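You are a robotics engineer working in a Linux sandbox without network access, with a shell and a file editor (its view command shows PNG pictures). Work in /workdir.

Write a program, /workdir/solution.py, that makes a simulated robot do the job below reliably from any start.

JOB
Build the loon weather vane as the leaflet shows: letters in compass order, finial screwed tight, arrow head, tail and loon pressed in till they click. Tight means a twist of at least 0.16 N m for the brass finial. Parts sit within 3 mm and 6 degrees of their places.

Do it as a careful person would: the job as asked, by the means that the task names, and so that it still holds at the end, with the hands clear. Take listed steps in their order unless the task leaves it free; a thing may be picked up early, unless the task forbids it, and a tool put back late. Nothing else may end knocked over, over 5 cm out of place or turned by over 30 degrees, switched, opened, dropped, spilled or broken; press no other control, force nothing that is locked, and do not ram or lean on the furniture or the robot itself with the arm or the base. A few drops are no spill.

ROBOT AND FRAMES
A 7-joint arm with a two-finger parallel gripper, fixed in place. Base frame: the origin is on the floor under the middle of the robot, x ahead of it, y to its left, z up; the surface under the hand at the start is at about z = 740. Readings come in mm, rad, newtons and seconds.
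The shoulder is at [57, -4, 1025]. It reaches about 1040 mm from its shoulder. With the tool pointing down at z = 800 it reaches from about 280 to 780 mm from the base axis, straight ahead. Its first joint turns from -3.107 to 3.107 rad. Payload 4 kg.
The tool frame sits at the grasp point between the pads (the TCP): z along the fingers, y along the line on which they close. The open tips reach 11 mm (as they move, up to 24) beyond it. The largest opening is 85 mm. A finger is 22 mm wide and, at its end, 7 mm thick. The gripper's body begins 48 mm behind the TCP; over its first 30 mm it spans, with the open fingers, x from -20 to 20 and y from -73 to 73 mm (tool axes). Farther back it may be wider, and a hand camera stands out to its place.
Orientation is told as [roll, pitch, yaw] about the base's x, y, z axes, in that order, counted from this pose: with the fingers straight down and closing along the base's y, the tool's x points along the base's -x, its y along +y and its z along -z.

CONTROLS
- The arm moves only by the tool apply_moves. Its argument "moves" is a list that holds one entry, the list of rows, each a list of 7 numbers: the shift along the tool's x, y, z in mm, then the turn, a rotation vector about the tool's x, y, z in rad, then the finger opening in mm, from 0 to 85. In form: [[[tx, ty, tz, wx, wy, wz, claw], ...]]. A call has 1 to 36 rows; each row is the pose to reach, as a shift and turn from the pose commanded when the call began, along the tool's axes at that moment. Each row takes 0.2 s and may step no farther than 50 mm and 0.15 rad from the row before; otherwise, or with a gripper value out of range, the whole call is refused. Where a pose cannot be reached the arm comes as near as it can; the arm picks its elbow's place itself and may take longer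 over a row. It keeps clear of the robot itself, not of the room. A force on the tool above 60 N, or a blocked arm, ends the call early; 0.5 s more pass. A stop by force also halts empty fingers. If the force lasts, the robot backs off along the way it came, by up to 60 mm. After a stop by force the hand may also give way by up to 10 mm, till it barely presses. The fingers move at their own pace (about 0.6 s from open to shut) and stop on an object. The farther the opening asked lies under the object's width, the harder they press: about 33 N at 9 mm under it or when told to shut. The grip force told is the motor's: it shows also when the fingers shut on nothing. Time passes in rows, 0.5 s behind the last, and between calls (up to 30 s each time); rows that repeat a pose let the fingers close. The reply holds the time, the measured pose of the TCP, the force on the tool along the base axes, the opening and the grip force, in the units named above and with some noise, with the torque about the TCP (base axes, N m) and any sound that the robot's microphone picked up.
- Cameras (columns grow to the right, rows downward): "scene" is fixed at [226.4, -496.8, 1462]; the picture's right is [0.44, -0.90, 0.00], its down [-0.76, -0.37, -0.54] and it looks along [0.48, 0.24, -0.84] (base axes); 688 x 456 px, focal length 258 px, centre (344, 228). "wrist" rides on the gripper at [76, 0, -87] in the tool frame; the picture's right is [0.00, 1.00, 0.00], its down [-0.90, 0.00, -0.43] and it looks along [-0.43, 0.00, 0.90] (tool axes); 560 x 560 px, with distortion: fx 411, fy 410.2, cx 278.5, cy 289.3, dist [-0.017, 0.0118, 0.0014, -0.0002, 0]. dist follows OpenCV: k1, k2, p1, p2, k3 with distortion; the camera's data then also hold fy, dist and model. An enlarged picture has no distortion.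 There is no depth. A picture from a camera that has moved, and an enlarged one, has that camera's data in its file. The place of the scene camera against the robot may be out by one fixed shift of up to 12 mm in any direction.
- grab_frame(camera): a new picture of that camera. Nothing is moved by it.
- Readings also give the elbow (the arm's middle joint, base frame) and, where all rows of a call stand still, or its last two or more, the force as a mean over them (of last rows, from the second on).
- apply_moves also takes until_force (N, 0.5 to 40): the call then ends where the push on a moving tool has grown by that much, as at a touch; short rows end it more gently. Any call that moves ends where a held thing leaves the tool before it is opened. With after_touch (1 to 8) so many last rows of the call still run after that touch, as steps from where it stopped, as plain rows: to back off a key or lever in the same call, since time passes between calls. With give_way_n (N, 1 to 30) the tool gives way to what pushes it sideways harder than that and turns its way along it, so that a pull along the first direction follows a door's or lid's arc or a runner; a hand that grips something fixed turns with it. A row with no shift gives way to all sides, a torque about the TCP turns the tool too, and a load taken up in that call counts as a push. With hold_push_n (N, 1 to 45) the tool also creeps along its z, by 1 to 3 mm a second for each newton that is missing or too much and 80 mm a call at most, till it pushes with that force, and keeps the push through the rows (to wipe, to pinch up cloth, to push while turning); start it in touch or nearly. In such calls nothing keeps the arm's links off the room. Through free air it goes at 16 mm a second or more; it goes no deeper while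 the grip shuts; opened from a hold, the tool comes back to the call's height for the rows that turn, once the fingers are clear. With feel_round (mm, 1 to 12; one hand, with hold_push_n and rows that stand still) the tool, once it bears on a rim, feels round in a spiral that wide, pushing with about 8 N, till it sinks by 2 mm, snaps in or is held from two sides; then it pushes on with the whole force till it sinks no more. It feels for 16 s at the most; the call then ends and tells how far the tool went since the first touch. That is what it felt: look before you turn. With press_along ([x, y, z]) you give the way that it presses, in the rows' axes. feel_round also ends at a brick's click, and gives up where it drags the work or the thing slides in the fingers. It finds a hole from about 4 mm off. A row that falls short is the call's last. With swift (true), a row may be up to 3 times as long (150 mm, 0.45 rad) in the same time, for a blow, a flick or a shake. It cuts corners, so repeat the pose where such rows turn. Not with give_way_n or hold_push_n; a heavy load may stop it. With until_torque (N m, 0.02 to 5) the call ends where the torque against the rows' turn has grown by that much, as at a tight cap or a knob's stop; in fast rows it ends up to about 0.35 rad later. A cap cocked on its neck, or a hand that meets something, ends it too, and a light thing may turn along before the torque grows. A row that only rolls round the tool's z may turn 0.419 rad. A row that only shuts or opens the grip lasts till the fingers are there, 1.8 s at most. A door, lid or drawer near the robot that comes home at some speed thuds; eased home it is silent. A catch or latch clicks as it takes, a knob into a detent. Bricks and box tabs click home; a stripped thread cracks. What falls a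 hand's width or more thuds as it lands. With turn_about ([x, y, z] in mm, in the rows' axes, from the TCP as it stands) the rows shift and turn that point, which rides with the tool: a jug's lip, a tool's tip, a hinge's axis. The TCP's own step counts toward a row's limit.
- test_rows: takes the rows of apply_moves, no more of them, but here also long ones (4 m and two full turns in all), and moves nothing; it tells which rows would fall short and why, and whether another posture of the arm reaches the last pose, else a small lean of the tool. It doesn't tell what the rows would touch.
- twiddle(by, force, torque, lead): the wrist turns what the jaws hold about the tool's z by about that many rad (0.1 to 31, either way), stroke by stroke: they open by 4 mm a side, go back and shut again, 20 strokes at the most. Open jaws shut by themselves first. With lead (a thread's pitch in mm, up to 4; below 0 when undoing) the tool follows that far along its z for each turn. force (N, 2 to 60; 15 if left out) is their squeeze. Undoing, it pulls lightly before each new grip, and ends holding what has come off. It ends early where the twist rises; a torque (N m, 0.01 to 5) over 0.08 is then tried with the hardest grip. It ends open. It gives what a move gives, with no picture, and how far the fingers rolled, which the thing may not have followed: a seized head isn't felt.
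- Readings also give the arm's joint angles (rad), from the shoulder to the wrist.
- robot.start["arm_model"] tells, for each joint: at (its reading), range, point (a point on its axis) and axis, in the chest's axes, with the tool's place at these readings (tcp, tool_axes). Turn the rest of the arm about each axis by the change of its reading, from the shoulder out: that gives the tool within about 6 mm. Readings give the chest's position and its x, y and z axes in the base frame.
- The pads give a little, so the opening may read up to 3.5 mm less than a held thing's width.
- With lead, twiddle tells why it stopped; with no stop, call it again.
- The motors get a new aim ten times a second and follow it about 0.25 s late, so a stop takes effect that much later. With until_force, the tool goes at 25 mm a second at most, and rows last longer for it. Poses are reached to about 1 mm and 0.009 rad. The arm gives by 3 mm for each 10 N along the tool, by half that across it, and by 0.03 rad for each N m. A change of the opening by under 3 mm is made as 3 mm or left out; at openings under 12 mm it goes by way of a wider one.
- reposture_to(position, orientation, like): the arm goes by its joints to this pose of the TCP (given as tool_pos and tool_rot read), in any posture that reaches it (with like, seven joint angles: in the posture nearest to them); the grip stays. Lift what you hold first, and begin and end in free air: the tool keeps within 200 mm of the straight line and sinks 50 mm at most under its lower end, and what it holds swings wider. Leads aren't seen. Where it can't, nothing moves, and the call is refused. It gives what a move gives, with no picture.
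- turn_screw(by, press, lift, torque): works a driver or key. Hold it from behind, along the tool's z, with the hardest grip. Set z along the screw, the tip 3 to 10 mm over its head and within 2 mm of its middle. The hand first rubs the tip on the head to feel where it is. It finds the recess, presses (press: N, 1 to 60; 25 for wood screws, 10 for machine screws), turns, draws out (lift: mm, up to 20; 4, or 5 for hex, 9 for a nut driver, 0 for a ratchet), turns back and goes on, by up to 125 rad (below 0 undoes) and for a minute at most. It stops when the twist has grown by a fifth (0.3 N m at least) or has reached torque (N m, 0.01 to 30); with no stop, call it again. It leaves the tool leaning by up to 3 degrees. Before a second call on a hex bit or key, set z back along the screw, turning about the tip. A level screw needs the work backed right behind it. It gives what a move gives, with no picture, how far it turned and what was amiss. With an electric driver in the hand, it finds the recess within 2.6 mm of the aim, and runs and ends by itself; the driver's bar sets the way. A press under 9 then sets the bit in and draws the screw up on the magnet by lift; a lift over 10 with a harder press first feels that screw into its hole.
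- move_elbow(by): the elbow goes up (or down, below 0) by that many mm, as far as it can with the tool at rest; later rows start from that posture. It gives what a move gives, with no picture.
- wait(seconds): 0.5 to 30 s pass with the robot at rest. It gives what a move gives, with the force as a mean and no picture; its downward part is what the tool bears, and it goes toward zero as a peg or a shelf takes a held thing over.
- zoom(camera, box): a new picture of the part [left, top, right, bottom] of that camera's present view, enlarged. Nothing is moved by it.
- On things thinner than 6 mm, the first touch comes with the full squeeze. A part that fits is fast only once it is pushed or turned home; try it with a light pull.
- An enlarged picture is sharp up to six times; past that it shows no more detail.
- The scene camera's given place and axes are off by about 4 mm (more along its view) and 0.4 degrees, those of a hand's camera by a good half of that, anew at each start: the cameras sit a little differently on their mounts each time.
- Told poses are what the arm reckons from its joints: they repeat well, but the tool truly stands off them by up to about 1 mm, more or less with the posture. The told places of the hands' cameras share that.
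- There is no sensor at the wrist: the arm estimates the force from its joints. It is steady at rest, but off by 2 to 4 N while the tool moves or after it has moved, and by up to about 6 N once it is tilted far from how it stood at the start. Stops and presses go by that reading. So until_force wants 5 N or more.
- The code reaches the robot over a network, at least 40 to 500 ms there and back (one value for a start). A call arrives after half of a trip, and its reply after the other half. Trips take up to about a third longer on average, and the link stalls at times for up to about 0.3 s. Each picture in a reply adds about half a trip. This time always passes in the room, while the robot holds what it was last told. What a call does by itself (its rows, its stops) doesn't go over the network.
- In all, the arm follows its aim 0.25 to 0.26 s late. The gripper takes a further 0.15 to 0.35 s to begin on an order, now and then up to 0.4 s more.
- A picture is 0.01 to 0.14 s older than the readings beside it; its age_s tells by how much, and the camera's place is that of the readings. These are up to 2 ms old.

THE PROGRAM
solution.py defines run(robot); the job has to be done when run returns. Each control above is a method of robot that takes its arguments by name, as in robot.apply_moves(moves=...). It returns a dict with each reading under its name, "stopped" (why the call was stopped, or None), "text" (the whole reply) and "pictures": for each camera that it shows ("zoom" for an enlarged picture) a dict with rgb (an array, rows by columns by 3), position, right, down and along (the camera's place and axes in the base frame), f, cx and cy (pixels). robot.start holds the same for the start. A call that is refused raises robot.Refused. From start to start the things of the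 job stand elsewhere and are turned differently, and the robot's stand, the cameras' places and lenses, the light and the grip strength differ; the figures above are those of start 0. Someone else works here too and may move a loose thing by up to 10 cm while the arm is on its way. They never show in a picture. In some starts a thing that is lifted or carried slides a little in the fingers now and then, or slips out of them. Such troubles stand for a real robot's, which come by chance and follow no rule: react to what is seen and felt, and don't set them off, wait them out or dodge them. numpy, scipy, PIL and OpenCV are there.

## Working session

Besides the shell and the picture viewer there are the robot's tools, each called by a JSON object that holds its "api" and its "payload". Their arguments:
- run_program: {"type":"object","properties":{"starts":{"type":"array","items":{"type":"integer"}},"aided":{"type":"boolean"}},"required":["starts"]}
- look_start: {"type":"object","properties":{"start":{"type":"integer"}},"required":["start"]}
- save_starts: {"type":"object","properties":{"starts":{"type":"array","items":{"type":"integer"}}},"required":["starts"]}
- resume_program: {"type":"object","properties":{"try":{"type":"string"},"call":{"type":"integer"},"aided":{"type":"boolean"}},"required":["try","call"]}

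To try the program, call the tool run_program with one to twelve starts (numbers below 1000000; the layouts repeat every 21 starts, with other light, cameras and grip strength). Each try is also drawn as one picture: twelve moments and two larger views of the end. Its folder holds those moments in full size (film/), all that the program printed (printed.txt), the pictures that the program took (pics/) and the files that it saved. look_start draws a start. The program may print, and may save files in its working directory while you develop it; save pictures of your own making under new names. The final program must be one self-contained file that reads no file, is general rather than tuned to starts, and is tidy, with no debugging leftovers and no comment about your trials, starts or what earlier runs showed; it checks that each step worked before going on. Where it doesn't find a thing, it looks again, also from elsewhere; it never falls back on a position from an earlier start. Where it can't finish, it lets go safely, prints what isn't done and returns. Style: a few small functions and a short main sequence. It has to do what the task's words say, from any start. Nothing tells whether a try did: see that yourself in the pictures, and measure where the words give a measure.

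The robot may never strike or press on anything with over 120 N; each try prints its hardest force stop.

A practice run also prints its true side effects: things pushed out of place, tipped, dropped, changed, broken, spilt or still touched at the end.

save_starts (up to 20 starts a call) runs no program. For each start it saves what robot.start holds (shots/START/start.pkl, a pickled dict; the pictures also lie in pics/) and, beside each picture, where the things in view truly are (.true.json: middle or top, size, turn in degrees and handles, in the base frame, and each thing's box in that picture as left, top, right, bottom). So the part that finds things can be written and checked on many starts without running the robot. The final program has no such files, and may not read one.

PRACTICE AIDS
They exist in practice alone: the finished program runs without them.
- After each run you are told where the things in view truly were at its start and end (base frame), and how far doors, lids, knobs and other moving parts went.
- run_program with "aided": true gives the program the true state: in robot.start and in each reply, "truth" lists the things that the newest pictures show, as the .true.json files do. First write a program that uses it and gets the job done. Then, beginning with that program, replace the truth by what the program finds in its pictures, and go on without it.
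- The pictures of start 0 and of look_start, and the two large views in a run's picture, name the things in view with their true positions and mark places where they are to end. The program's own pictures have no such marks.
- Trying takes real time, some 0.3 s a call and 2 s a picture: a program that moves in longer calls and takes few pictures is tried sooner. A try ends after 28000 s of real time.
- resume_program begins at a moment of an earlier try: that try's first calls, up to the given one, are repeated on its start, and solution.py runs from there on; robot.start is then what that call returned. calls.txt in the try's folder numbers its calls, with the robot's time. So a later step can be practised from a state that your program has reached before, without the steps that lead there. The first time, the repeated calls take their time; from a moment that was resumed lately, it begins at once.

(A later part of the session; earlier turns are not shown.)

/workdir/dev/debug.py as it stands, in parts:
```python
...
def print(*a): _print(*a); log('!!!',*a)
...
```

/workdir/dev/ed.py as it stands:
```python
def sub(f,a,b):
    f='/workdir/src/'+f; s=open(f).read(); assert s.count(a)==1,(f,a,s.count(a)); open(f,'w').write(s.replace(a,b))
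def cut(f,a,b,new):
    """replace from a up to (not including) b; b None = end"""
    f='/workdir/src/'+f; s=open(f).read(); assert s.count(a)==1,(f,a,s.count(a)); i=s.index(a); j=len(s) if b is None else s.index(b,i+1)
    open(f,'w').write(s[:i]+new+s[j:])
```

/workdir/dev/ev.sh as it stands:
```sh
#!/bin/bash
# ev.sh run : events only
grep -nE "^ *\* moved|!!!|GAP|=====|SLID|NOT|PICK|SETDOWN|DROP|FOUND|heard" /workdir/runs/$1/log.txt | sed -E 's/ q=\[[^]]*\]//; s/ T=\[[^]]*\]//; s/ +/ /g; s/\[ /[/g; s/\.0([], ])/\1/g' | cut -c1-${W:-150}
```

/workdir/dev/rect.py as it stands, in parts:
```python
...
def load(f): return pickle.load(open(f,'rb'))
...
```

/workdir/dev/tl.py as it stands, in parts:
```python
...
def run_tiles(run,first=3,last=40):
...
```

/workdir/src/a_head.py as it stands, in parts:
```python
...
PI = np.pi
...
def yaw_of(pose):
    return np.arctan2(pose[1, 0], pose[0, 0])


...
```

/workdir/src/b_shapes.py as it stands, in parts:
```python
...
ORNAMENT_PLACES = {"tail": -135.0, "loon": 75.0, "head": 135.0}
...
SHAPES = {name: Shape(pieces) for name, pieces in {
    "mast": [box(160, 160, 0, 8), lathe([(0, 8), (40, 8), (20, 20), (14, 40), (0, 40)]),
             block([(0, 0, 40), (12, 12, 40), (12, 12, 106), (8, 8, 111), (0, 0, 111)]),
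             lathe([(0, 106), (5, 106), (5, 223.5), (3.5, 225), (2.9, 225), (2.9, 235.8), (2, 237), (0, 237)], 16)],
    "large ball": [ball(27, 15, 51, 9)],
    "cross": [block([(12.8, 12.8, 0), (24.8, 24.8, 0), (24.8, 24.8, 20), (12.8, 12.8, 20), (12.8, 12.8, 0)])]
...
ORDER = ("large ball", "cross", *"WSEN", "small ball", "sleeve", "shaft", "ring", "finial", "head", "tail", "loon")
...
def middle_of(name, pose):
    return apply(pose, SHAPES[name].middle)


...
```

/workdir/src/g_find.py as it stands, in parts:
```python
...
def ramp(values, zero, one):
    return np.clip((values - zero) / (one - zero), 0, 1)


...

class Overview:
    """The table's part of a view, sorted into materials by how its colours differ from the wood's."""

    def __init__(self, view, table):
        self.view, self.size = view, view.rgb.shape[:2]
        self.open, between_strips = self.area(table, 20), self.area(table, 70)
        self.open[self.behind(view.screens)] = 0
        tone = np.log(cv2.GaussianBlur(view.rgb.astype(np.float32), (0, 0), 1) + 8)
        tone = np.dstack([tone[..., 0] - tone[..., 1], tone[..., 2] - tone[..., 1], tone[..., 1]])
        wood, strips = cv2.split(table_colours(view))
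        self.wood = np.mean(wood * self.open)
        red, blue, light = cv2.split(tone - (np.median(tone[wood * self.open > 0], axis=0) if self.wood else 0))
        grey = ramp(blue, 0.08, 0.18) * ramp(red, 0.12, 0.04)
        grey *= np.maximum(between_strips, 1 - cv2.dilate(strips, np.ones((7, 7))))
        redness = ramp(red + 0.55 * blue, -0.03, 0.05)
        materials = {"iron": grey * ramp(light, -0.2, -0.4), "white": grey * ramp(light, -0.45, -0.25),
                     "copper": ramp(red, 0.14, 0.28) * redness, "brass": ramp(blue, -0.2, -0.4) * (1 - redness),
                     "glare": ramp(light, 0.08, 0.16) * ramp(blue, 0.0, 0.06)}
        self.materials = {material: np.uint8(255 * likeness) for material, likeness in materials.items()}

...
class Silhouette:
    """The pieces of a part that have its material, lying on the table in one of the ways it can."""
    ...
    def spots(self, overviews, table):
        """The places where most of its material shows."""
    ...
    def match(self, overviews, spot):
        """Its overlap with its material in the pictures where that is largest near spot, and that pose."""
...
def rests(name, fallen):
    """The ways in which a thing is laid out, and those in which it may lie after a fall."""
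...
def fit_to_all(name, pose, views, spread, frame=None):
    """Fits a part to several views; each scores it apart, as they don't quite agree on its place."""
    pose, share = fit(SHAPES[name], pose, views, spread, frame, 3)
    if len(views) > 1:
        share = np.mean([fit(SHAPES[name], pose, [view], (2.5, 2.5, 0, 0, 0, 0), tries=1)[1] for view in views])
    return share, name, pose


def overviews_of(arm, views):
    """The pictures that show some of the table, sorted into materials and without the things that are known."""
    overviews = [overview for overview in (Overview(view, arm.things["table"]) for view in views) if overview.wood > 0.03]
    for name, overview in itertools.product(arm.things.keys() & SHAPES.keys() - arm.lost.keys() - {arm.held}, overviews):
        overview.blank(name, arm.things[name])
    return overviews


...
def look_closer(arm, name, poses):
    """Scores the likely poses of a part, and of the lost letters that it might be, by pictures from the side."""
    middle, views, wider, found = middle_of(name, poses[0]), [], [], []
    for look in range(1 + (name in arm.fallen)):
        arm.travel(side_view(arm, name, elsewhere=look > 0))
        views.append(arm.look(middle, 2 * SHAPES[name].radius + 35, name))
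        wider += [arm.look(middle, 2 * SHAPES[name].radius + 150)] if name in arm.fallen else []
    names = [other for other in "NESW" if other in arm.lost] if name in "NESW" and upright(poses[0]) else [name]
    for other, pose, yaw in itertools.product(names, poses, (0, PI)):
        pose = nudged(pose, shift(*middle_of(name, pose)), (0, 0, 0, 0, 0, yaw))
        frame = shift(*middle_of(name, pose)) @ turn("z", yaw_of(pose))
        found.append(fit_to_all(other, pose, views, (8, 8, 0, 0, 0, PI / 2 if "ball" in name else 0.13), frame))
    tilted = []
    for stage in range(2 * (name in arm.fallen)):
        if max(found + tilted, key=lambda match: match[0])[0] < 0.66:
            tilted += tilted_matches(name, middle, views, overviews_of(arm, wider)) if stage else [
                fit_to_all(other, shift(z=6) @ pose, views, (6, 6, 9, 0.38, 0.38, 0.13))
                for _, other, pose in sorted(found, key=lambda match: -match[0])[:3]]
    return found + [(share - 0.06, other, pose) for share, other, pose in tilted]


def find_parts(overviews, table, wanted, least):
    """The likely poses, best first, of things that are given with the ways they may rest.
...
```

View /tmp/m.png

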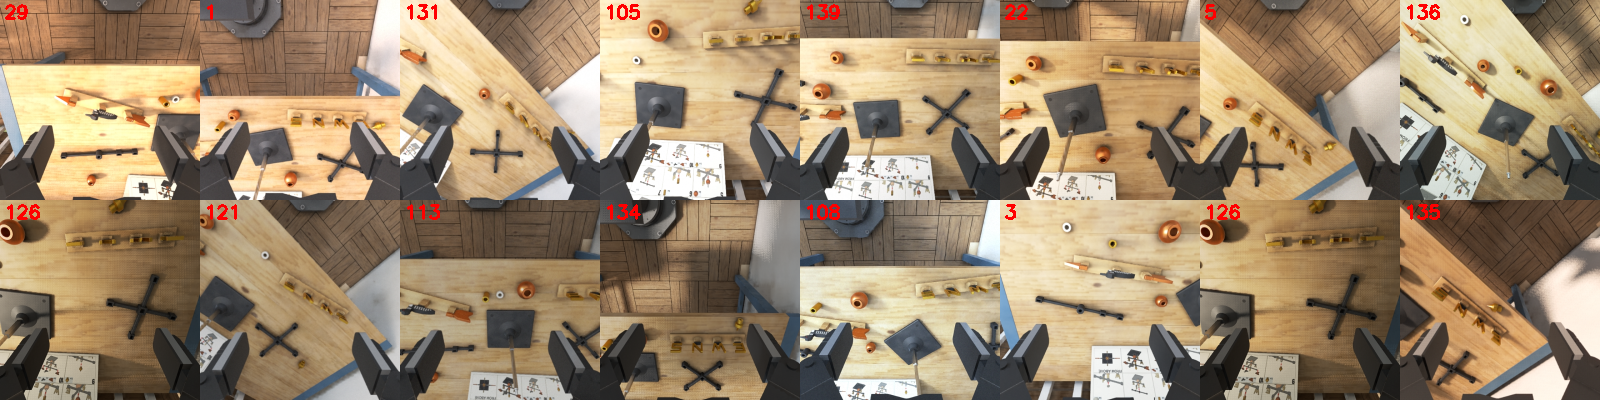

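```bash
cd /workdir/dev; export OMP_NUM_THREADS=1 OPENBLAS_NUM_THREADS=1; python - <<'EOF'
from ed import *
sub('g_find.py','''        red, blue, light = cv2.split(tone - (np.median(tone[wood * self.open > 0], axis=0) if self.wood else 0))
''','''        red, blue, light = cv2.split(against_wood(tone, wood * self.open > 0, view.rgb.max(-1) > 250))
''')
sub('g_find.py','''                     "glare": ramp(light, 0.08, 0.16) * ramp(blue, 0.0, 0.06)}''','''                     "glare": np.maximum(ramp(light, 0.08, 0.16) * ramp(blue, 0.0, 0.06), ramp(view.rgb.min(-1), 225, 245))}''')
sub('g_find.py','''class Overview:''','''def against_wood(tone, wood, clipped):
    """How each pixel differs from the wood; as clipping shifts hues, clipped pixels are compared among themselves."""
    tone = tone - (np.median(tone[wood], axis=0) if wood.any() else 0)
    for alike in (clipped, ~clipped):
        if np.sum(wood & alike) > 500:
            tone[alike, :2] -= np.median(tone[wood & alike, :2], axis=0)
    return tone


class Overview:''')
EOF
cat > fp.py <<'EOF'
# fp.py run ... : first stage of the survey, offline
exec(open('tl.py').read().split("if __name__")[0])
import re
def truth_from(run):
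    T={}
    for f in sorted(glob.glob(f'/workdir/runs/{run}/f0[0-3]*.pkl')):
        d=pickle.load(open(f,'rb'))
        if d['truth']: T.setdefault(d['name'],d['truth']['centre'])
    return T
for run in sys.argv[1:]:
    V,th=run_tiles(run,3,48); t0=time.process_time()
    class A: things={k:th[k] for k in ('table','mast','leaflet')}; lost={}; held=None
    F=find_parts(overviews_of(A,V),th['table'],{n:rests(n,False) for n in ORDER},0.12)
    S=pickle.load(open(sorted(glob.glob(f'/workdir/runs/{run}/state_*_largeball.pkl'),key=lambda f:int(f.split('state_')[1].split('_')[0]))[0],'rb'))['things']
    T={n:middle_of(n,S[n]) for n in ORDER if n in S}; T.update({n:np.array(c) for n,c in truth_from(run).items() if n in ORNAMENT_PLACES})
    err={n:round(min(np.linalg.norm(middle_of(n,F[n][0])-T[m]) for m in ('NESW' if n in 'NESW' else [n]))) if n in F else None for n in ORDER}
    print(run,len(V),{n:e for n,e in err.items() if e is None or e>2},f'{time.process_time()-t0:.0f}s',flush=True)
EOF
python tl.py 033_start29 46; (python fp.py 033_start29 033_start22 033_start26 > /tmp/a.txt 2>&1 & python fp.py 033_start27 033_start36 033_start38 > /tmp/b.txt 2>&1; wait); cat /tmp/a.txt /tmp/b.txt
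```

```text
33 6
033_start29 33 {'large ball': None, 'cross': None, 'W': None, 'S': None, 'E': None, 'N': None, 'small ball': None, 'sleeve': None, 'shaft': None, 'ring': 3, 'finial': None, 'head': None, 'tail': None, 'loon': None} 8s
033_start22 34 {'large ball': None, 'cross': None, 'W': None, 'S': None, 'E': None, 'N': None, 'small ball': None, 'sleeve': None, 'shaft': None, 'finial': None, 'head': None, 'tail': None, 'loon': None} 7s
033_start26 31 {'large ball': None, 'cross': None, 'W': None, 'S': None, 'E': None, 'N': None, 'small ball': None, 'sleeve': None, 'shaft': None, 'ring': 3, 'finial': None, 'head': None, 'tail': None, 'loon': None} 7s
033_start27 34 {'large ball': None, 'cross': None, 'W': None, 'S': None, 'E': None, 'N': None, 'small ball': None, 'sleeve': None, 'shaft': None, 'ring': 3, 'finial': None, 'head': None, 'tail': None, 'loon': None} 8s
033_start36 34 {'large ball': None, 'cross': None, 'W': None, 'S': None, 'E': None, 'N': None, 'small ball': None, 'sleeve': None, 'shaft': None, 'ring': 3, 'finial': None, 'head': None, 'tail': None, 'loon': None} 7s
033_start38 34 {'large ball': None, 'cross': None, 'W': None, 'S': None, 'E': None, 'N': None, 'small ball': None, 'sleeve': None, 'shaft': None, 'finial': None, 'head': None, 'tail': None, 'loon': None} 7s
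```

View /tmp/m.png

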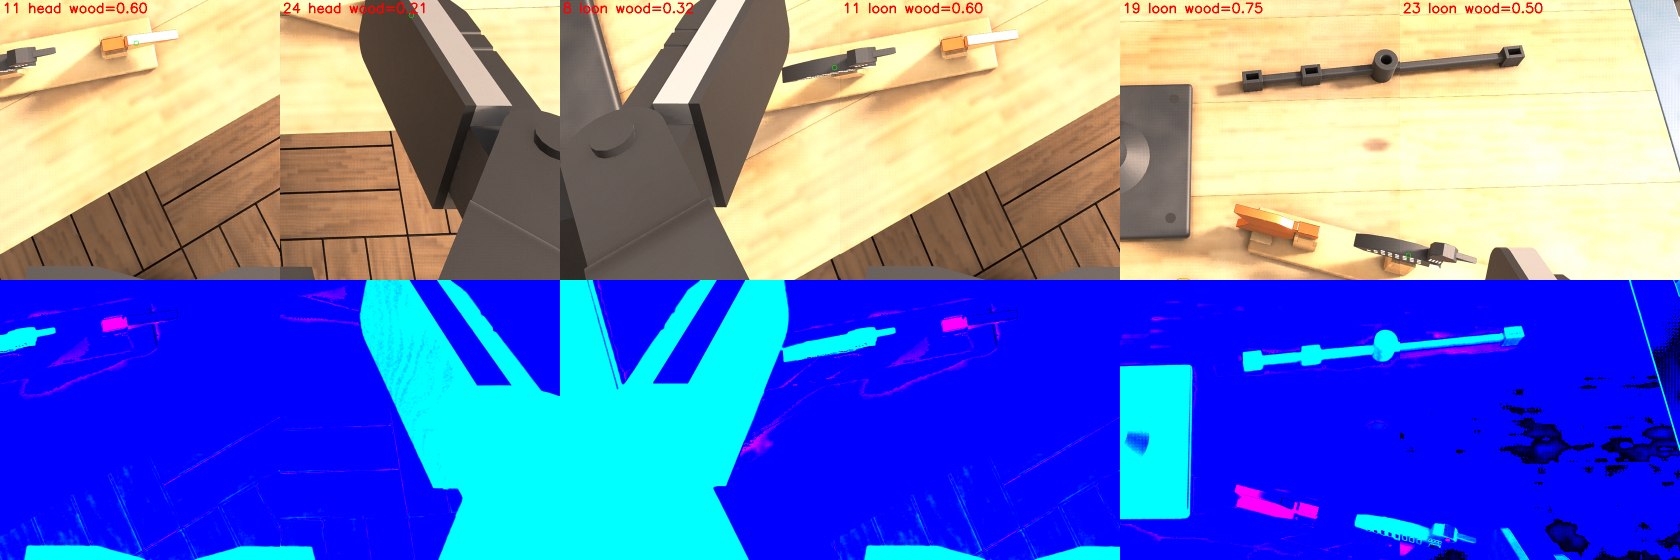

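```bash
cd /workdir/dev; export OMP_NUM_THREADS=1 OPENBLAS_NUM_THREADS=1; python - <<'EOF'
from ed import *
sub('g_find.py','''ramp(view.rgb.min(-1), 225, 245))}''','''ramp(view.rgb.min(-1) / 255, 0.88, 0.96))}''')
EOF
(python fp.py 033_start29 033_start22 033_start26 > /tmp/a.txt 2>&1 & python fp.py 033_start27 033_start36 033_start38 > /tmp/b.txt 2>&1; wait); cat /tmp/a.txt /tmp/b.txt; cd ..; sed -n '83,128p' runs/033_start27/log.txt | grep -v '^#' | cut -c1-170
```

```text
033_start29 33 {'large ball': 4, 'cross': 3, 'W': 5, 'S': 4, 'E': 4, 'N': 4, 'sleeve': 3, 'shaft': 4, 'ring': 3, 'finial': 5, 'head': 4, 'tail': 3, 'loon': 18} 37s
033_start22 34 {'shaft': 3, 'head': 3} 30s
033_start26 31 {'large ball': 3, 'cross': 3, 'W': 3, 'S': 3, 'E': 3, 'N': 3, 'small ball': 3, 'shaft': 4, 'ring': 3, 'finial': 3, 'head': 3, 'tail': 3, 'loon': 3} 34s
033_start27 34 {'small ball': 3, 'ring': 3, 'head': 3, 'tail': 3, 'loon': 3} 36s
033_start36 34 {'large ball': 3, 'cross': 3, 'W': 4, 'S': 3, 'E': 5, 'N': 3, 'small ball': 3, 'sleeve': 3, 'ring': 3, 'finial': 4} 30s
033_start38 34 {'W': 4, 'S': 6, 'E': 5, 'N': 4, 'shaft': 3, 'head': 3, 'tail': 3, 'loon': 3} 29s
  fit044 large ball q=0.88 d=[-0.64 -0.59  0.  ] w=[ 0.  0. -0.] at=[ 531.67 -253.65  765.5 ] yaw=60.2 true=[532.0, -253.0, 765.0] 62.0 0
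  fit045 large ball q=0.88 d=[-0.22  0.08 -0.  ] w=[ 0. -0. -0.] at=[ 531.45 -253.57  765.5 ] yaw=60.2 true=[532.0, -253.0, 765.0] 62.0 0
  fit046 large ball q=0.90 d=[ 0.1 -0.  -0.1] w=[-0.26 -0.22 -1.81] at=[ 531.97 -253.74  765.61] yaw=62.1 true=[532.0, -254.0, 765.0] 61.0 0
   * in hand large ball [-0.44 -0.08  9.78] tilt=0 yaw=61.0 belief=[-0.62  0.    8.89]
  fit047 large ball q=0.79 d=[0.01 0.   1.8 ] w=[-0.7   6.49 -4.48] at=[ 655.76 -329.7  1032.46] yaw=-81.8 true=[656.0, -329.0, 1034.0] -86.0 5
  SLID d=[-1.55  0.    0.91] w=[ 3.52  6.49 -2.86] belief=[-2.51  0.23  9.9 ]
   * in hand large ball [-4.18 -0.11  8.63] tilt=2 yaw=-106.0 belief=[-2.51  0.23  9.9 ]
  fit048 large ball q=0.66 d=[-0.06 -0.    1.5 ] w=[0.08 7.74 0.38] at=[ 657.13 -329.91 1012.66] yaw=-101.9 true=[658.0, -328.0, 1014.0] -106.0 2
  fit049 large ball q=0.81 d=[-3.02 -0.09  0.62] w=[-0.49  1.33 -4.8 ] at=[ 657.76 -326.93 1013.89] yaw=-96.8 true=[658.0, -328.0, 1014.0] -106.0 2
  SLID d=[-1.24 -0.    0.84] w=[-0.26  7.74  0.29] belief=[-4.01  0.21 11.1 ]
   * in hand large ball [-4.38 -0.12  8.37] tilt=2 yaw=-106.0 belief=[-4.01  0.21 11.1 ]
   * in hand large ball [-3.98 -0.3   8.7 ] tilt=2 yaw=-106.0 belief=[-4.01  0.21 11.1 ]
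   * in hand large ball [-4.34  0.68  8.26] tilt=2 yaw=-106.0 belief=[-4.01  0.21 11.1 ]
  fit050 mast q=0.74 d=[ 0.07 -0.24  0.14] w=[ 0. -0. -0.] at=[ 656.97 -329.76  858.64] yaw=-41.3 true=[657.0, -330.0, 858.0] -131.0 0
  fit051 large ball q=0.66 d=[-0.05 -0.01 -0.03] w=[ 0.21 -0.12  0.61] at=[ 656.82 -330.47 1012.61] yaw=-102.8 true=[657.0, -328.0, 1014.0] -106.0 2
  fit052 large ball q=0.81 d=[-2.78 -0.11 -0.91] w=[-0.89 -6.35 -4.96] at=[ 657.41 -327.55 1013.85] yaw=-97.2 true=[657.0, -328.0, 1014.0] -106.0 2
   * in hand large ball [-4.19  0.06  9.02] tilt=6 yaw=-105.0 belief=[-4.01  0.21 11.1 ]
  fit053 large ball q=0.65 d=[-0.03  0.01 -1.22] w=[-0.58  2.88 -3.38] at=[ 656.24 -332.26  836.28] yaw=-98.0 true=[657.0, -330.0, 837.0] -105.0 2
  fit054 large ball q=0.87 d=[-2.9  -0.07 -1.26] w=[-0.1  -4.29 -2.32] at=[ 657.23 -329.26  836.74] yaw=-99.0 true=[657.0, -330.0, 837.0] -105.0 2
  SLID d=[ 0.86  0.01 -0.86] w=[ 2.04  2.88 -2.76] belief=[-3.17  0.43 10.45]
  GAP 30.7
   * in hand large ball [-4.66  0.4   8.8 ] tilt=2 yaw=-105.0 belief=[-3.17  0.43 10.45]
  fit055 mast q=0.81 d=[-0.04  0.38  0.  ] w=[ 0.   -0.   -0.11] at=[ 656.93 -329.38  858.64] yaw=-41.4 true=[657.0, -330.0, 858.0] -131.0 0
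```

```bash
cd /workdir/dev; export OMP_NUM_THREADS=1 OPENBLAS_NUM_THREADS=1; cat > t1.py <<'EOF'
exec(open('tl.py').read().split("if __name__")[0])
V,th=run_tiles('033_start29',3,48)
class A: things={k:th[k] for k in ('table','mast','leaflet')}; lost={}; held=None
O=overviews_of(A,V); s=Silhouette('loon',rests('loon',False)[0]); sp=s.spots(O,th['table']); print(sp.round())
for p in sp:
    if np.linalg.norm(p[:2]-(570,-139))<80:
        o,P=s.match(O,p); print(p,o,middle_of('loon',P),np.degrees(yaw_of(P)))
Y=s.yaws
for y in (-107,73):
    s.yaws=[np.radians(y)]; o,P=s.match(O,np.array([570,-139,sp[0][2]])); print(y,o,middle_of('loon',P))
EOF
python t1.py
```

```text
[[ 706.  380.  804.]
 [ 746. -148.  804.]
 [ 574. -136.  804.]
 [ 650.  436.  804.]
 [ 738.  -60.  804.]
 [ 758.  316.  804.]
 [ 762.  440.  804.]
 [ 442.  128.  804.]
 [ 754. -256.  804.]
 [ 442.  508.  804.]
 [1074.  552.  804.]
 [ 650.  304.  804.]
 [1074.  444.  804.]
 [1074. -320.  804.]
 [1074. -204.  804.]
 [ 442.  272.  804.]]
[ 574.5 -136.   804.5] 0.5838674 [ 575.9 -126.2  804.5] 77.34930234266113
-107 0.63045675 [ 571.4 -143.2  804.5]
73 0.57480747 [ 577.  -125.   804.5]
```

```bash
cd /workdir/dev; python - <<'EOF'
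from ed import *
sub('g_find.py','''        found.append(fit_to_all(other, pose, views, (8, 8, 0, 0, 0, PI / 2 if "ball" in name else 0.13), frame))
''','''        spread = np.clip(SHAPES[name].radius / 2.5, 8, 20), 8, 0, 0, 0, PI / 2 if "ball" in name else 0.13
        found.append(fit_to_all(other, pose, views, spread, frame))
''')
EOF
cd ..; W=170 dev/ev.sh 033_start26 | grep -v 'find_lost\|FOUND {}' | tail -32;  W=170 dev/ev.sh 033_start38 | grep -A8 'DROP finial'; python - <<'EOF'
import pickle,glob,numpy as np
for r in ('033_start26','033_start38'):
    S=pickle.load(open(glob.glob(f'runs/{r}/state_*_cross.pkl')[0],'rb')); T=S['things']['table']; print(r,T[:3,3],np.degrees(np.arctan2(T[1,0],T[0,0])))
EOF
```

```text
602:===== W cpu=962
603:PICK W cost=0.40 at=[-0. -0. 34.97] w=8 lean=0
628: * moved cross [642, -297, 841] -40 0 -> [642, -297, 842] -40 4
630: GAP -6.0
632: * moved W [706, -222, 862] -130 0 -> [707, -221, 862] -131 3
636:===== S cpu=967
637:PICK S cost=0.54 at=[-1.24 0. 37.43] w=8 lean=7
652:#418 t=1012 apply_m n=23 p=[595.9 -82.6 948.9] F=[0.9 1.9 -1. ] g=0.0/31.8 stopped in row 9: the held thing left the tool; the commanded pose is now the measured one 
654:!!! Setback: the S slipped out of the fingers
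655:===== stock cpu=969
697: FOUND {'S': [649.5, -38.4, 743.5]} left []
698:===== S cpu=988
708: * moved S [649, -39, 744] -55 91 -> [696, -115, 744] -54 91
752: FOUND {'S': [694.3, -115.8, 744.5]} left []
753:PICK S cost=3.72 at=[-0. -20.81 38.67] w=34 lean=82
785: * moved W [707, -221, 862] -131 3 -> [706, -220, 864] -131 5
787: GAP -5.9
789: * moved S [568, -232, 862] -41 1 -> [567, -231, 861] -40 4
793:===== E cpu=1009
794:PICK E cost=0.36 at=[0. 0. 34.97] w=8 lean=0
805: SLID d=[0.02 0.11 0.86] w=[-0. -0.58 0.01] belief=[-0.1 0.11 19.56]
809:DROP E 5 23 [721.6 123.8 991.7]
810:#526 t=1238 apply_m n=2 p=[721.6 123.8 991.7] F=[-0.1 -0.1 -0.5] g=21.4/0 {'heard': 'thud'}
811:#527 t=1240 wait n=0 {'seconds': 1.0} p=[721.6 123.9 991.7] F=[0. -0.1 -0.5] g=21.4/0.1 {'heard': 'thud'}
812: * moved E [584, 336, 333] 107 42 -> [561, 410, 4] -142 91
814:!!! Setback: the E slipped out of the fingers (practice)
815:===== stock cpu=1011
843:!!! Setback: can't find the E
844:===== stock cpu=1034
874:!!! Setback: can't find the E
875:===== stock cpu=1056
903:!!! Setback: can't find the E
937:DROP finial 3 25 [18.5 505.9 890.7]
938:#590 t=1165 apply_m n=2 p=[18.6 506. 890.7] F=[-1.8 -0.2 0. ] g=41.2/0.1 {'heard': 'thud, thud, thud, thud'}
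939:#591 t=1166 wait n=0 {'seconds': 1.0} p=[18.6 505.9 890.7] F=[-1.8 -0.3 -0.1] g=41.2/0.1 {'heard': 'thud'}
940: * moved finial [-522, 400, 55] 115 169 -> [-473, 184, 14] 30 91
942:!!! Setback: the finial slipped out of the fingers (practice)
943:===== stock cpu=299
952:===== find_lost ['finial'] fallen {'N', 'sleeve', 'W', 'finial'} cpu=301
954: FOUND {} left ['finial']
972:===== find_lost ['finial'] fallen {'finial', 'sleeve', 'N', 'W'} cpu=303
033_start26 [ 649.41611803 -335.19950125  740.        ] -44.0
033_start38 [454.17133141 494.19470022 740.        ] 44.0
```

```bash
cd /workdir; W=175 dev/ev.sh 033_start27 | sed -n '/===== head/,$p' | grep -v 'find_lost\|===== stock\|FOUND {}' | head -75
```

```text
1158:===== head cpu=412
1162:PICK head cost=1.54 at=[26. -0. 7.97] w=8 lean=0
1175:DROP head 7 11 [435.5 -549.3 982.2]
1178: * moved head [437, -312, 758] 74 89 -> [431, -312, 745] 82 88
1180:!!! Setback: the head slipped out of the fingers (practice)
1265: FOUND {'head': [430.3, -311.9, 745.4]} left []
1269:===== head cpu=452
1273:PICK head cost=7.09 at=[24.76 17.84 -12.11] w=43 lean=-9
1284: SLID d=[0.46 -0. 0.37] w=[-0.01 -0.2 0.01] belief=[13.31 3.45 13.71]
1287:!!! Setback: the head slipped out of the fingers
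1378: FOUND {'head': [431.9, -354.9, 744.5]} left []
1382:===== head cpu=517
1391: * moved head [432, -355, 745] 90 88 -> [432, -355, 745] 91 90
1394: * moved head [432, -355, 745] 91 90 -> [387, -433, 745] 90 90
1396: * moved head [387, -433, 745] 90 90 -> [387, -433, 745] 90 88
1487: FOUND {'head': [387.1, -433.1, 744.9]} left []
1488:PICK head cost=3.60 at=[21.06 14.53 -6.26] w=65 lean=76
1501:SETDOWN head [165.66 -590.09 744.9 ] False
1507: GAP -0.2
1510:PICK head cost=5.92 at=[27.67 18.43 -16.56] w=40 lean=-21
1528:SETDOWN head [134.58 -564.34 769.11] False
1538: GAP 3.7
1540: * moved head [159, -568, 776] -121 120 -> [128, -569, 745] -142 88
1620: FOUND {'head': [128.7, -568.1, 744.9]} left []
1621:PICK head cost=3.60 at=[24.94 -14.53 9.26] w=65 lean=76
1633:SETDOWN head [150.47 -544.33 744.9 ] False
1646: GAP -0.0
1649:PICK head cost=7.29 at=[24.83 -13.59 8.82] w=65 lean=-29
1662: SLID d=[1.79 0.1 -0.85] w=[0.01 -2.86 -0.01] belief=[-2.08 -1.96 20.55]
1678: * moved shaft [657, -330, 941] -131 0 -> [657, -330, 942] -130 2
1679: * moved ring [657, -330, 960] -56 0 -> [656, -330, 960] -55 2
1680: GAP -4.3
1684:!!! Setback: found no grasp for pressing the head home
1690:===== head cpu=664
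1694:PICK head cost=6.35 at=[26.39 1.16 15.07] w=65 lean=29
1702: * moved mast [657, -330, 858] -131 0 -> [655, -333, 861] -132 2
1703: * moved large ball [657, -331, 805] 70 0 -> [656, -332, 808] 70 2
1704: * moved cross [657, -330, 841] 139 0 -> [655, -332, 843] 139 2
1705: * moved N [730, -395, 866] -42 0 -> [728, -397, 869] -41 2
1706: * moved E [592, -403, 866] -131 0 -> [590, -406, 866] -131 2
1707: * moved S [583, -265, 866] -41 0 -> [581, -268, 869] -41 2
1708: * moved W [722, -256, 867] -131 0 -> [719, -259, 872] -131 2
1709: * moved small ball [657, -330, 869] 80 180 -> [655, -333, 871] 80 178
1710: * moved sleeve [657, -330, 907] -50 0 -> [654, -333, 909] -50 2
1711: * moved shaft [657, -330, 942] -130 2 -> [653, -334, 944] -129 5
1712: * moved ring [656, -330, 960] -55 2 -> [652, -335, 963] -54 5
1713: * moved finial [657, -330, 989] -173 0 -> [652, -335, 991] -173 2
1714: * moved head [555, -451, 935] -130 1 -> [554, -457, 927] -129 9
1715:#1083 t=2310 apply_m n=2 p=[557.3 -453.4 973.1] F=[-0.4 -0.4 -0.4] g=79.6/0 {'heard': 'snap'}
1716: * moved mast [655, -333, 861] -132 2 -> [657, -330, 858] -132 0
1717: * moved large ball [656, -332, 808] 70 2 -> [658, -331, 805] 70 0
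1718: * moved cross [655, -332, 843] 139 2 -> [657, -330, 841] 139 0
1719: * moved N [728, -397, 869] -41 2 -> [730, -395, 866] -41 0
1720: * moved E [590, -406, 866] -131 2 -> [592, -404, 866] -131 0
1721: * moved S [581, -268, 869] -41 2 -> [583, -265, 866] -41 0
1722: * moved W [719, -259, 872] -131 2 -> [722, -256, 867] -131 0
1723: * moved small ball [655, -333, 871] 80 178 -> [657, -330, 869] 80 180
1724: * moved sleeve [654, -333, 909] -50 2 -> [657, -330, 907] -50 0
1725: * moved shaft [653, -334, 944] -129 5 -> [657, -330, 942] -128 2
1726: * moved ring [652, -335, 963] -54 5 -> [657, -330, 960] -53 2
1727: * moved finial [652, -335, 991] -173 2 -> [657, -330, 989] -173 0
1728: * moved head [554, -457, 927] -129 9 -> [560, -455, 933] -128 2
1730:!!! Setback: missed the head
1738:===== head cpu=676
1742:PICK head cost=6.42 at=[26.33 2.98 14.8 ] w=65 lean=22
1750: * moved shaft [657, -330, 942] -128 2 -> [657, -330, 942] -126 3
1751: * moved head [560, -455, 933] -128 2 -> [564, -458, 930] -126 4
1753: * moved head [564, -458, 930] -126 4 -> [565, -458, 933] -126 2
1755:!!! Setback: missed the head
1763:===== head cpu=688
1767:PICK head cost=6.43 at=[26.08 -5.98 13.81] w=65 lean=57
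1776: * moved shaft [657, -330, 942] -126 3 -> [657, -330, 942] -123 3
1777: * moved head [565, -458, 933] -126 2 -> [570, -462, 930] -123 4
1779: * moved shaft [657, -330, 942] -123 3 -> [657, -330, 942] -127 2
1780: * moved head [570, -462, 930] -123 4 -> [562, -457, 933] -127 2
```

```bash
cd /workdir; n=$(grep -n -m1 '===== large ball' runs/033_start22/log.txt | cut -d: -f1); sed -n "$n,$((n+32))p" runs/033_start22/log.txt | sed -E 's/ T=\[[^]]*\]//; s/ +/ /g' | cut -c1-230
```

```text
===== large ball cpu=103
PICK large ball cost=0.29 at=[-7.99 0. 30.11] w=53 lean=60 q=[ 0.05 1.46 0.59 -1.11 1.31 1.98]
#65 t=163 apply_m n=2 p=[381.7 584.7 877.5] F=[ 0.3 -0.8 0.2] g=67.2/0.0 q=[ 1.03 0.84 -0.41 1.33 0.95 0.92 1.65] 
#66 t=170 apply_m n=31 p=[754. 240.9 805.3] F=[ 2.3 -0.1 2.3] g=67.2/0.1 q=[-0.22 1.51 -0.82 0.58 -0.23 1.24 1.76] 
#67 t=173 move_el n=0 {'by': 200} p=[754.3 241.1 805. ] F=[2.6 0.4 1.3] g=67.2/0.0 q=[-0.06 1.41 -0.09 0.59 -0.98 1.38 1.96] {'out of reach, approached as far as the arm can': 'row 1'}
#68 t=175 wait n=0 {'seconds': 0.5} p=[754.4 240.7 805.1] F=[2.6 0.4 1.3] g=67.2/0.1 q=[-0.07 1.41 -0.09 0.59 -0.98 1.38 1.96] 
 fit044 large ball q=0.90 d=[ 0.21 -0.23 0. ] w=[ 0. -0. -0.] at=[752.48 312.54 765.5 ] yaw=90.8 true=[752.0, 313.0, 765.0] 86.0 0
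#70 t=177 apply_m n=4 p=[753.1 274.8 787.6] F=[ 2.1 -0.7 0.4] g=67.2/0.1 q=[-0.02 1.44 -0.1 0.59 -0.98 1.32 1.96] 
 fit045 large ball q=0.92 d=[-0.01 0.36 -0. ] w=[-0. -0. -0.] at=[752.48 312.89 765.5 ] yaw=90.8 true=[752.0, 313.0, 765.0] 86.0 0
#72 t=181 apply_m n=10 {'until_force': 10} p=[752.7 304.9 770.6] F=[ 2.2 -1.4 0.4] g=67.2/0.1 q=[ 0.02 1.46 -0.12 0.6 -1. 1.26 1.97] 
#73 t=184 apply_m n=2 p=[752.8 304.8 770.6] F=[ 2.3 -1.4 0.6] g=51.6/31.3 q=[ 0.02 1.46 -0.12 0.6 -1. 1.26 1.97] 
 fit046 large ball q=0.92 d=[ 0.05 -0. -0.29] w=[-0.06 -0.17 -0.17] at=[752.73 312.95 765.8 ] yaw=90.7 true=[753.0, 313.0, 765.0] 87.0 0
#75 t=187 apply_m n=6 p=[752.6 304.5 805.4] F=[ 0.3 -0.4 0.5] g=51.6/31.8 q=[ 0.02 1.4 -0.13 0.64 -0.99 1.27 1.94] 
 * in hand large ball [-0.45 0.47 10.06] tilt=0 yaw=87.0 belief=[-0.38 0. 9.56]
#76 t=190 apply_m n=14 p=[733.8 291.2 993. ] F=[ 1.8 -0.7 1.8] g=13.7/3.0 q=[ 0. 1.11 -0.1 0.68 -0.96 1.43 1.75] stopped in row 7: the held thing left the tool; the commanded pose is now the measured one {'heard': 'thud', 'stopped
 * in hand large ball [ -59.76 -203.46 331.98] tilt=48 yaw=88.0 belief=[-0.38 0. 9.56]
#77 t=192 wait n=0 {'seconds': 0.6} p=[733.9 291. 992.9] F=[ 1.9 -0.5 1.1] g=0.0/21.2 q=[ 0. 1.11 -0.1 0.68 -0.96 1.43 1.75] 
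 * in hand large ball [ -60.22 -219.81 344.98] tilt=0 yaw=99.0 belief=[-0.38 0. 9.56]
!!! Setback: the large ball slipped out of the fingers
===== stock cpu=105
#78 t=194 apply_m n=9 p=[ 717.5 290.6 1160.4] F=[ 2.2 -0.1 0.2] g=0.0/21.1 q=[ 0.02 1.04 -0.12 0.29 -0.94 1.68 1.36] 
#79 t=197 apply_m n=2 p=[ 717.6 290.6 1160. ] F=[ 2.2 -0.1 0.1] g=85.2/0.0 q=[ 0.02 1.04 -0.12 0.29 -0.94 1.68 1.36] 
#80 t=200 apply_m n=8 p=[ 643.2 129.7 1140.1] F=[0.7 0.5 0.9] g=85.2/0.1 q=[-0.04 0.61 0.1 0.88 -0.65 1.6 1.47] 
#90 t=211 apply_m n=14 p=[ 582. 330.6 1139.8] F=[ 1.3 -0.5 0.9] g=85.2/0.0 q=[ 0.83 0.32 0.39 1.35 -0.21 0.9 0.16] 
===== find_lost ['large ball'] fallen {'large ball'} cpu=106
 match large ball [(0.63, [505.0, 550.0, 766.0], -2), (0.37, [506.0, 549.0, 767.0], -161), (0.36, [506.0, 549.0, 767.0], 110)]
#100 t=225 apply_m n=20 p=[565.4 446.3 888.8] F=[ 0.6 0.8 -0.3] g=85.2/0.0 q=[ 0.64 1.03 0.4 0.84 -0.84 1.44 -1.29] 
#103 t=230 apply_m n=9 p=[484.6 432.2 889.6] F=[0.9 0.6 1.3] g=85.2/0.1 q=[ 0.95 0.68 0.52 1.65 -1.04 0.81 -1.6 ] 
#104 t=231 move_el n=0 {'by': 200} p=[484.6 432.3 889.5] F=[1.1 0.4 1. ] g=85.2/0.0 q=[ 0.89 0.66 0.43 1.64 -0.98 0.76 -1.64] {'out of reach, approached as far as the arm can': 'row 1'}
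#105 t=233 wait n=0 {'seconds': 0.5} p=[484.5 432.2 889.4] F=[1.2 0.4 1. ] g=85.2/0.1 q=[ 0.89 0.66 0.43 1.64 -0.98 0.76 -1.64] 
 fit047 large ball q=0.87 d=[-0.19 0.56 -0. ] w=[-0. 0. 3.] at=[505.11 550.38 765.5 ] yaw=1.1 true=[506.0, 550.0, 765.0] 99.0 0
 fit048 large ball q=0.91 d=[ 0.13 -0.11 0. ] w=[-0. -0. 0.] at=[505.24 550.27 765.5 ] yaw=1.1 true=[506.0, 550.0, 765.0] 99.0 0
 fit049 large ball q=0.90 d=[-0.09 0.1 0. ] w=[-0. 0. -0.] at=[505.02 550.48 765.5 ] yaw=1.1 true=[506.0, 550.0, 765.0] 99.0 0
```

```bash
cd /workdir; sed -n "1676,1702p" runs/033_start27/log.txt | sed -E 's/ T=\[[^]]*\]//; s/ q=\[[^]]*\]//; s/ +/ /g' | cut -c1-200;  W=150 dev/ev.sh 033_start27 | sed -n '/^1780/,$p' | grep -v 'find_lost\|===== stock\|FOUND {}\|moved \(large\|cross\|[NESW] \|small\|sleeve\|ring\|finial\|shaft\)' | head -50
```

```text
 * in hand head [-3.46 -2.16 22.27] tilt=2 yaw=-130.0 belief=[-2.08 -1.96 20.55]
#1065 t=2269 apply_m n=19 {'until_force': 8} p=[ 543. -443.8 952.6] F=[-1.7 -1.3 4.2] g=68.0/27.7 
 * moved shaft [657.0, -330.0, 941.0] -131.0 0 -> [657.0, -330.0, 942.0] -130.0 2
 * moved ring [657.0, -330.0, 960.0] -56.0 0 -> [656.0, -330.0, 960.0] -55.0 2
 GAP -4.3
REGRIP head
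#1067 t=2271 apply_m n=2 p=[ 542.5 -443.8 953.4] F=[-0.4 -1.4 -0.9] g=76.8/0.0 
#1068 t=2273 apply_m n=6 p=[ 524. -438.1 985.1] F=[-1.1 -0.4 -0.8] g=76.8/0.1 
!!! Setback: found no grasp for pressing the head home
===== stock cpu=660
#1069 t=2276 apply_m n=9 p=[ 523.5 -437.7 1159.8] F=[-1.3 -0.4 -0.3] g=76.8/0.0 
#1070 t=2282 apply_m n=28 p=[ 482.8 -234.1 1189.3] F=[-1.3 -2.2 0.3] g=76.8/0.1 
 fit754 mast q=0.73 d=[-1.87 1.25 -0. ] w=[-0. -0. -0.01] at=[ 656.12 -329.61 859.16] yaw=-41.5 true=[657.0, -330.0, 858.0] -132.0 0
 fit755 shaft q=0.64 d=[-0.11 0.58 0.04] w=[0.07 1.85 1.07] at=[ 656.63 -329.91 941.7 ] yaw=-130.5 true=[657.0, -330.0, 942.0] -130.0 2
===== head cpu=664
#1073 t=2289 apply_m n=4 p=[ 480.8 -233. 1189.5] F=[-0.1 -2.6 0.1] g=76.8/0.1 
 fit756 mast q=0.74 d=[ 0.89 -0.93 0. ] w=[ 0. 0. -0.] at=[ 657.01 -330.54 859.16] yaw=-41.5 true=[657.0, -330.0, 858.0] -132.0 0
 fit757 shaft q=0.56 d=[-0.13 -0.11 -0.03] w=[ 0.06 1.82 -0.33] at=[ 657.01 -330.37 941.62] yaw=-130.8 true=[657.0, -330.0, 942.0] -130.0 2
PICK head cost=6.35 at=[26.39 1.16 15.07] w=65 lean=29
#1076 t=2296 apply_m n=2 p=[ 480.8 -233. 1189.5] F=[ 0. -2.6 0.1] g=80.0/0.0 
#1077 t=2298 apply_m n=10 p=[ 512.6 -439.8 1021.8] F=[-0.4 -2.5 -0.3] g=80.0/0.0 
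 fit758 head q=0.73 d=[ 0.62 -1.01 -0. ] w=[0. 0. 0.31] at=[ 553.59 -450.5 935.36] yaw=-131.3 true=[554.0, -450.0, 935.0] -131.0 2
#1079 t=2300 apply_m n=4 p=[ 533.9 -447.5 987.9] F=[-0.5 -1.5 -0.9] g=80.0/0.1 
 fit759 head q=0.85 d=[1.03 0.54 0. ] w=[-0. -0. 0.13] at=[ 554.61 -449.96 935.36] yaw=-131.1 true=[554.0, -450.0, 935.0] -131.0 2
#1081 t=2304 apply_m n=11 {'until_force': 10} p=[ 553.3 -454.1 958.6] F=[-0.8 0.6 -0.4] g=80.0/0.1 
#1082 t=2306 apply_m n=2 p=[ 557.8 -451. 968.1] F=[3.4 4.7 8.4] g=36.0/23.4 
 * moved mast [657.0, -330.0, 858.0] -131.0 0 -> [655.0, -333.0, 861.0] -132.0 2
1780: * moved head [570, -462, 930] -123 4 -> [562, -457, 933] -127 2
1782:!!! Setback: missed the head
1792:===== head cpu=699
1796:PICK head cost=6.62 at=[26.4 -0.67 15.1 ] w=65 lean=36
1805: * moved head [562, -457, 933] -127 2 -> [568, -461, 931] -124 3
1807: * moved head [568, -461, 931] -124 3 -> [568, -461, 933] -124 2
1809:!!! Setback: missed the head
1819:===== head cpu=710
1823:PICK head cost=6.76 at=[26.2 4.74 14.31] w=65 lean=15
1835:!!! Setback: the head slipped out of the fingers
1845:===== head cpu=722
1849:PICK head cost=6.50 at=[25.86 -7.59 12.95] w=65 lean=64
1860: * moved head [569, -461, 933] -124 2 -> [574, -465, 930] -122 3
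1862: * moved head [574, -465, 930] -122 3 -> [573, -464, 933] -122 2
1864:!!! Setback: missed the head
1872:===== head cpu=733
1876:PICK head cost=4.90 at=[21.02 0. 6.63] w=8 lean=30
1889:!!! Setback: the arm stopped on its way
1892: * moved mast [657, -330, 858] -132 0 -> [638, -325, 863] -144 4
1906:#1207 t=2594 apply_m n=20 p=[480.4 -234. 1191.2] F=[0.2 -0.6 -0.7] g=8.0/27.2 {'heard': 'pop, thud', 'stops so far': 2}
1907: * moved mast [638, -325, 863] -144 4 -> [618, -326, 858] -150 0
1921:!!! Setback: the mast isn't where it was
1922:SETDOWN head [359.87 -594.1 791.4 ] True
1925: * moved loon [443, -560, 804] -157 0 -> [446, -564, 804] -155 0
1926: * moved tail [548, -515, 776] -157 0 -> [548, -516, 776] -155 0
1927: * moved ornament holder [449, -557, 763] -157 0 -> [450, -562, 763] -155 0
2014: FOUND {'mast': [619, -324.7, 858.5], 'head': [363.3, -575.5, 752.7]} left []
2032:===== head cpu=788
2037:!!! Setback: the head lies where no grasp leads on
2130: FOUND {'head': [364.1, -575.1, 751.4]} left []
2134:===== head cpu=840
2147: * moved head [363, -576, 752] -18 75 -> [322, -504, 744] -19 88
2149: * moved head [322, -504, 744] -19 88 -> [320, -491, 745] -20 88
2240: FOUND {'head': [320.9, -490.5, 744.9]} left []
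2241:PICK head cost=5.90 at=[11.41 15.96 -7.18] w=40 lean=-14
2256:SETDOWN head [134.58 -564.34 769.11] False
2265: GAP 0.9
2267: * moved head [157, -567, 768] 57 62 -> [146, -570, 745] 51 88
2353: FOUND {'head': [146.6, -570.2, 744.9]} left []
2354:PICK head cost=8.02 at=[23.91 -15.08 5.16] w=65 lean=43
2365: SLID d=[-0.2 -0.02 -0.2 ] w=[-0.01 1.02 0.02] belief=[2.16 2.05 19.74]
2368:SETDOWN head [359.87 -594.1 791.4 ] True
2378: * moved loon [446, -564, 804] -155 0 -> [447, -566, 804] -154 0
2379: GAP -6.4
2382:PICK head cost=1.11 at=[26. 0. 7.97] w=8 lean=0
2400: SLID d=[-0.05 0.01 2. ] w=[-0. 1.85 0.01] belief=[-3.63 0.01 18.2 ]
2418: GAP -4.6
2419:#1431 t=3094 apply_m n=13 {'until_force': 12} p=[486.4 -418.5 947.4] F=[-1.4 1.6 15.9] g=8.0/27.9 {'heard': 'snap', 'stops so far': 2}
2424:===== tail cpu=965
2428:PICK tail cost=1.27 at=[-23.33 -0. 9.44] w=8 lean=22
```

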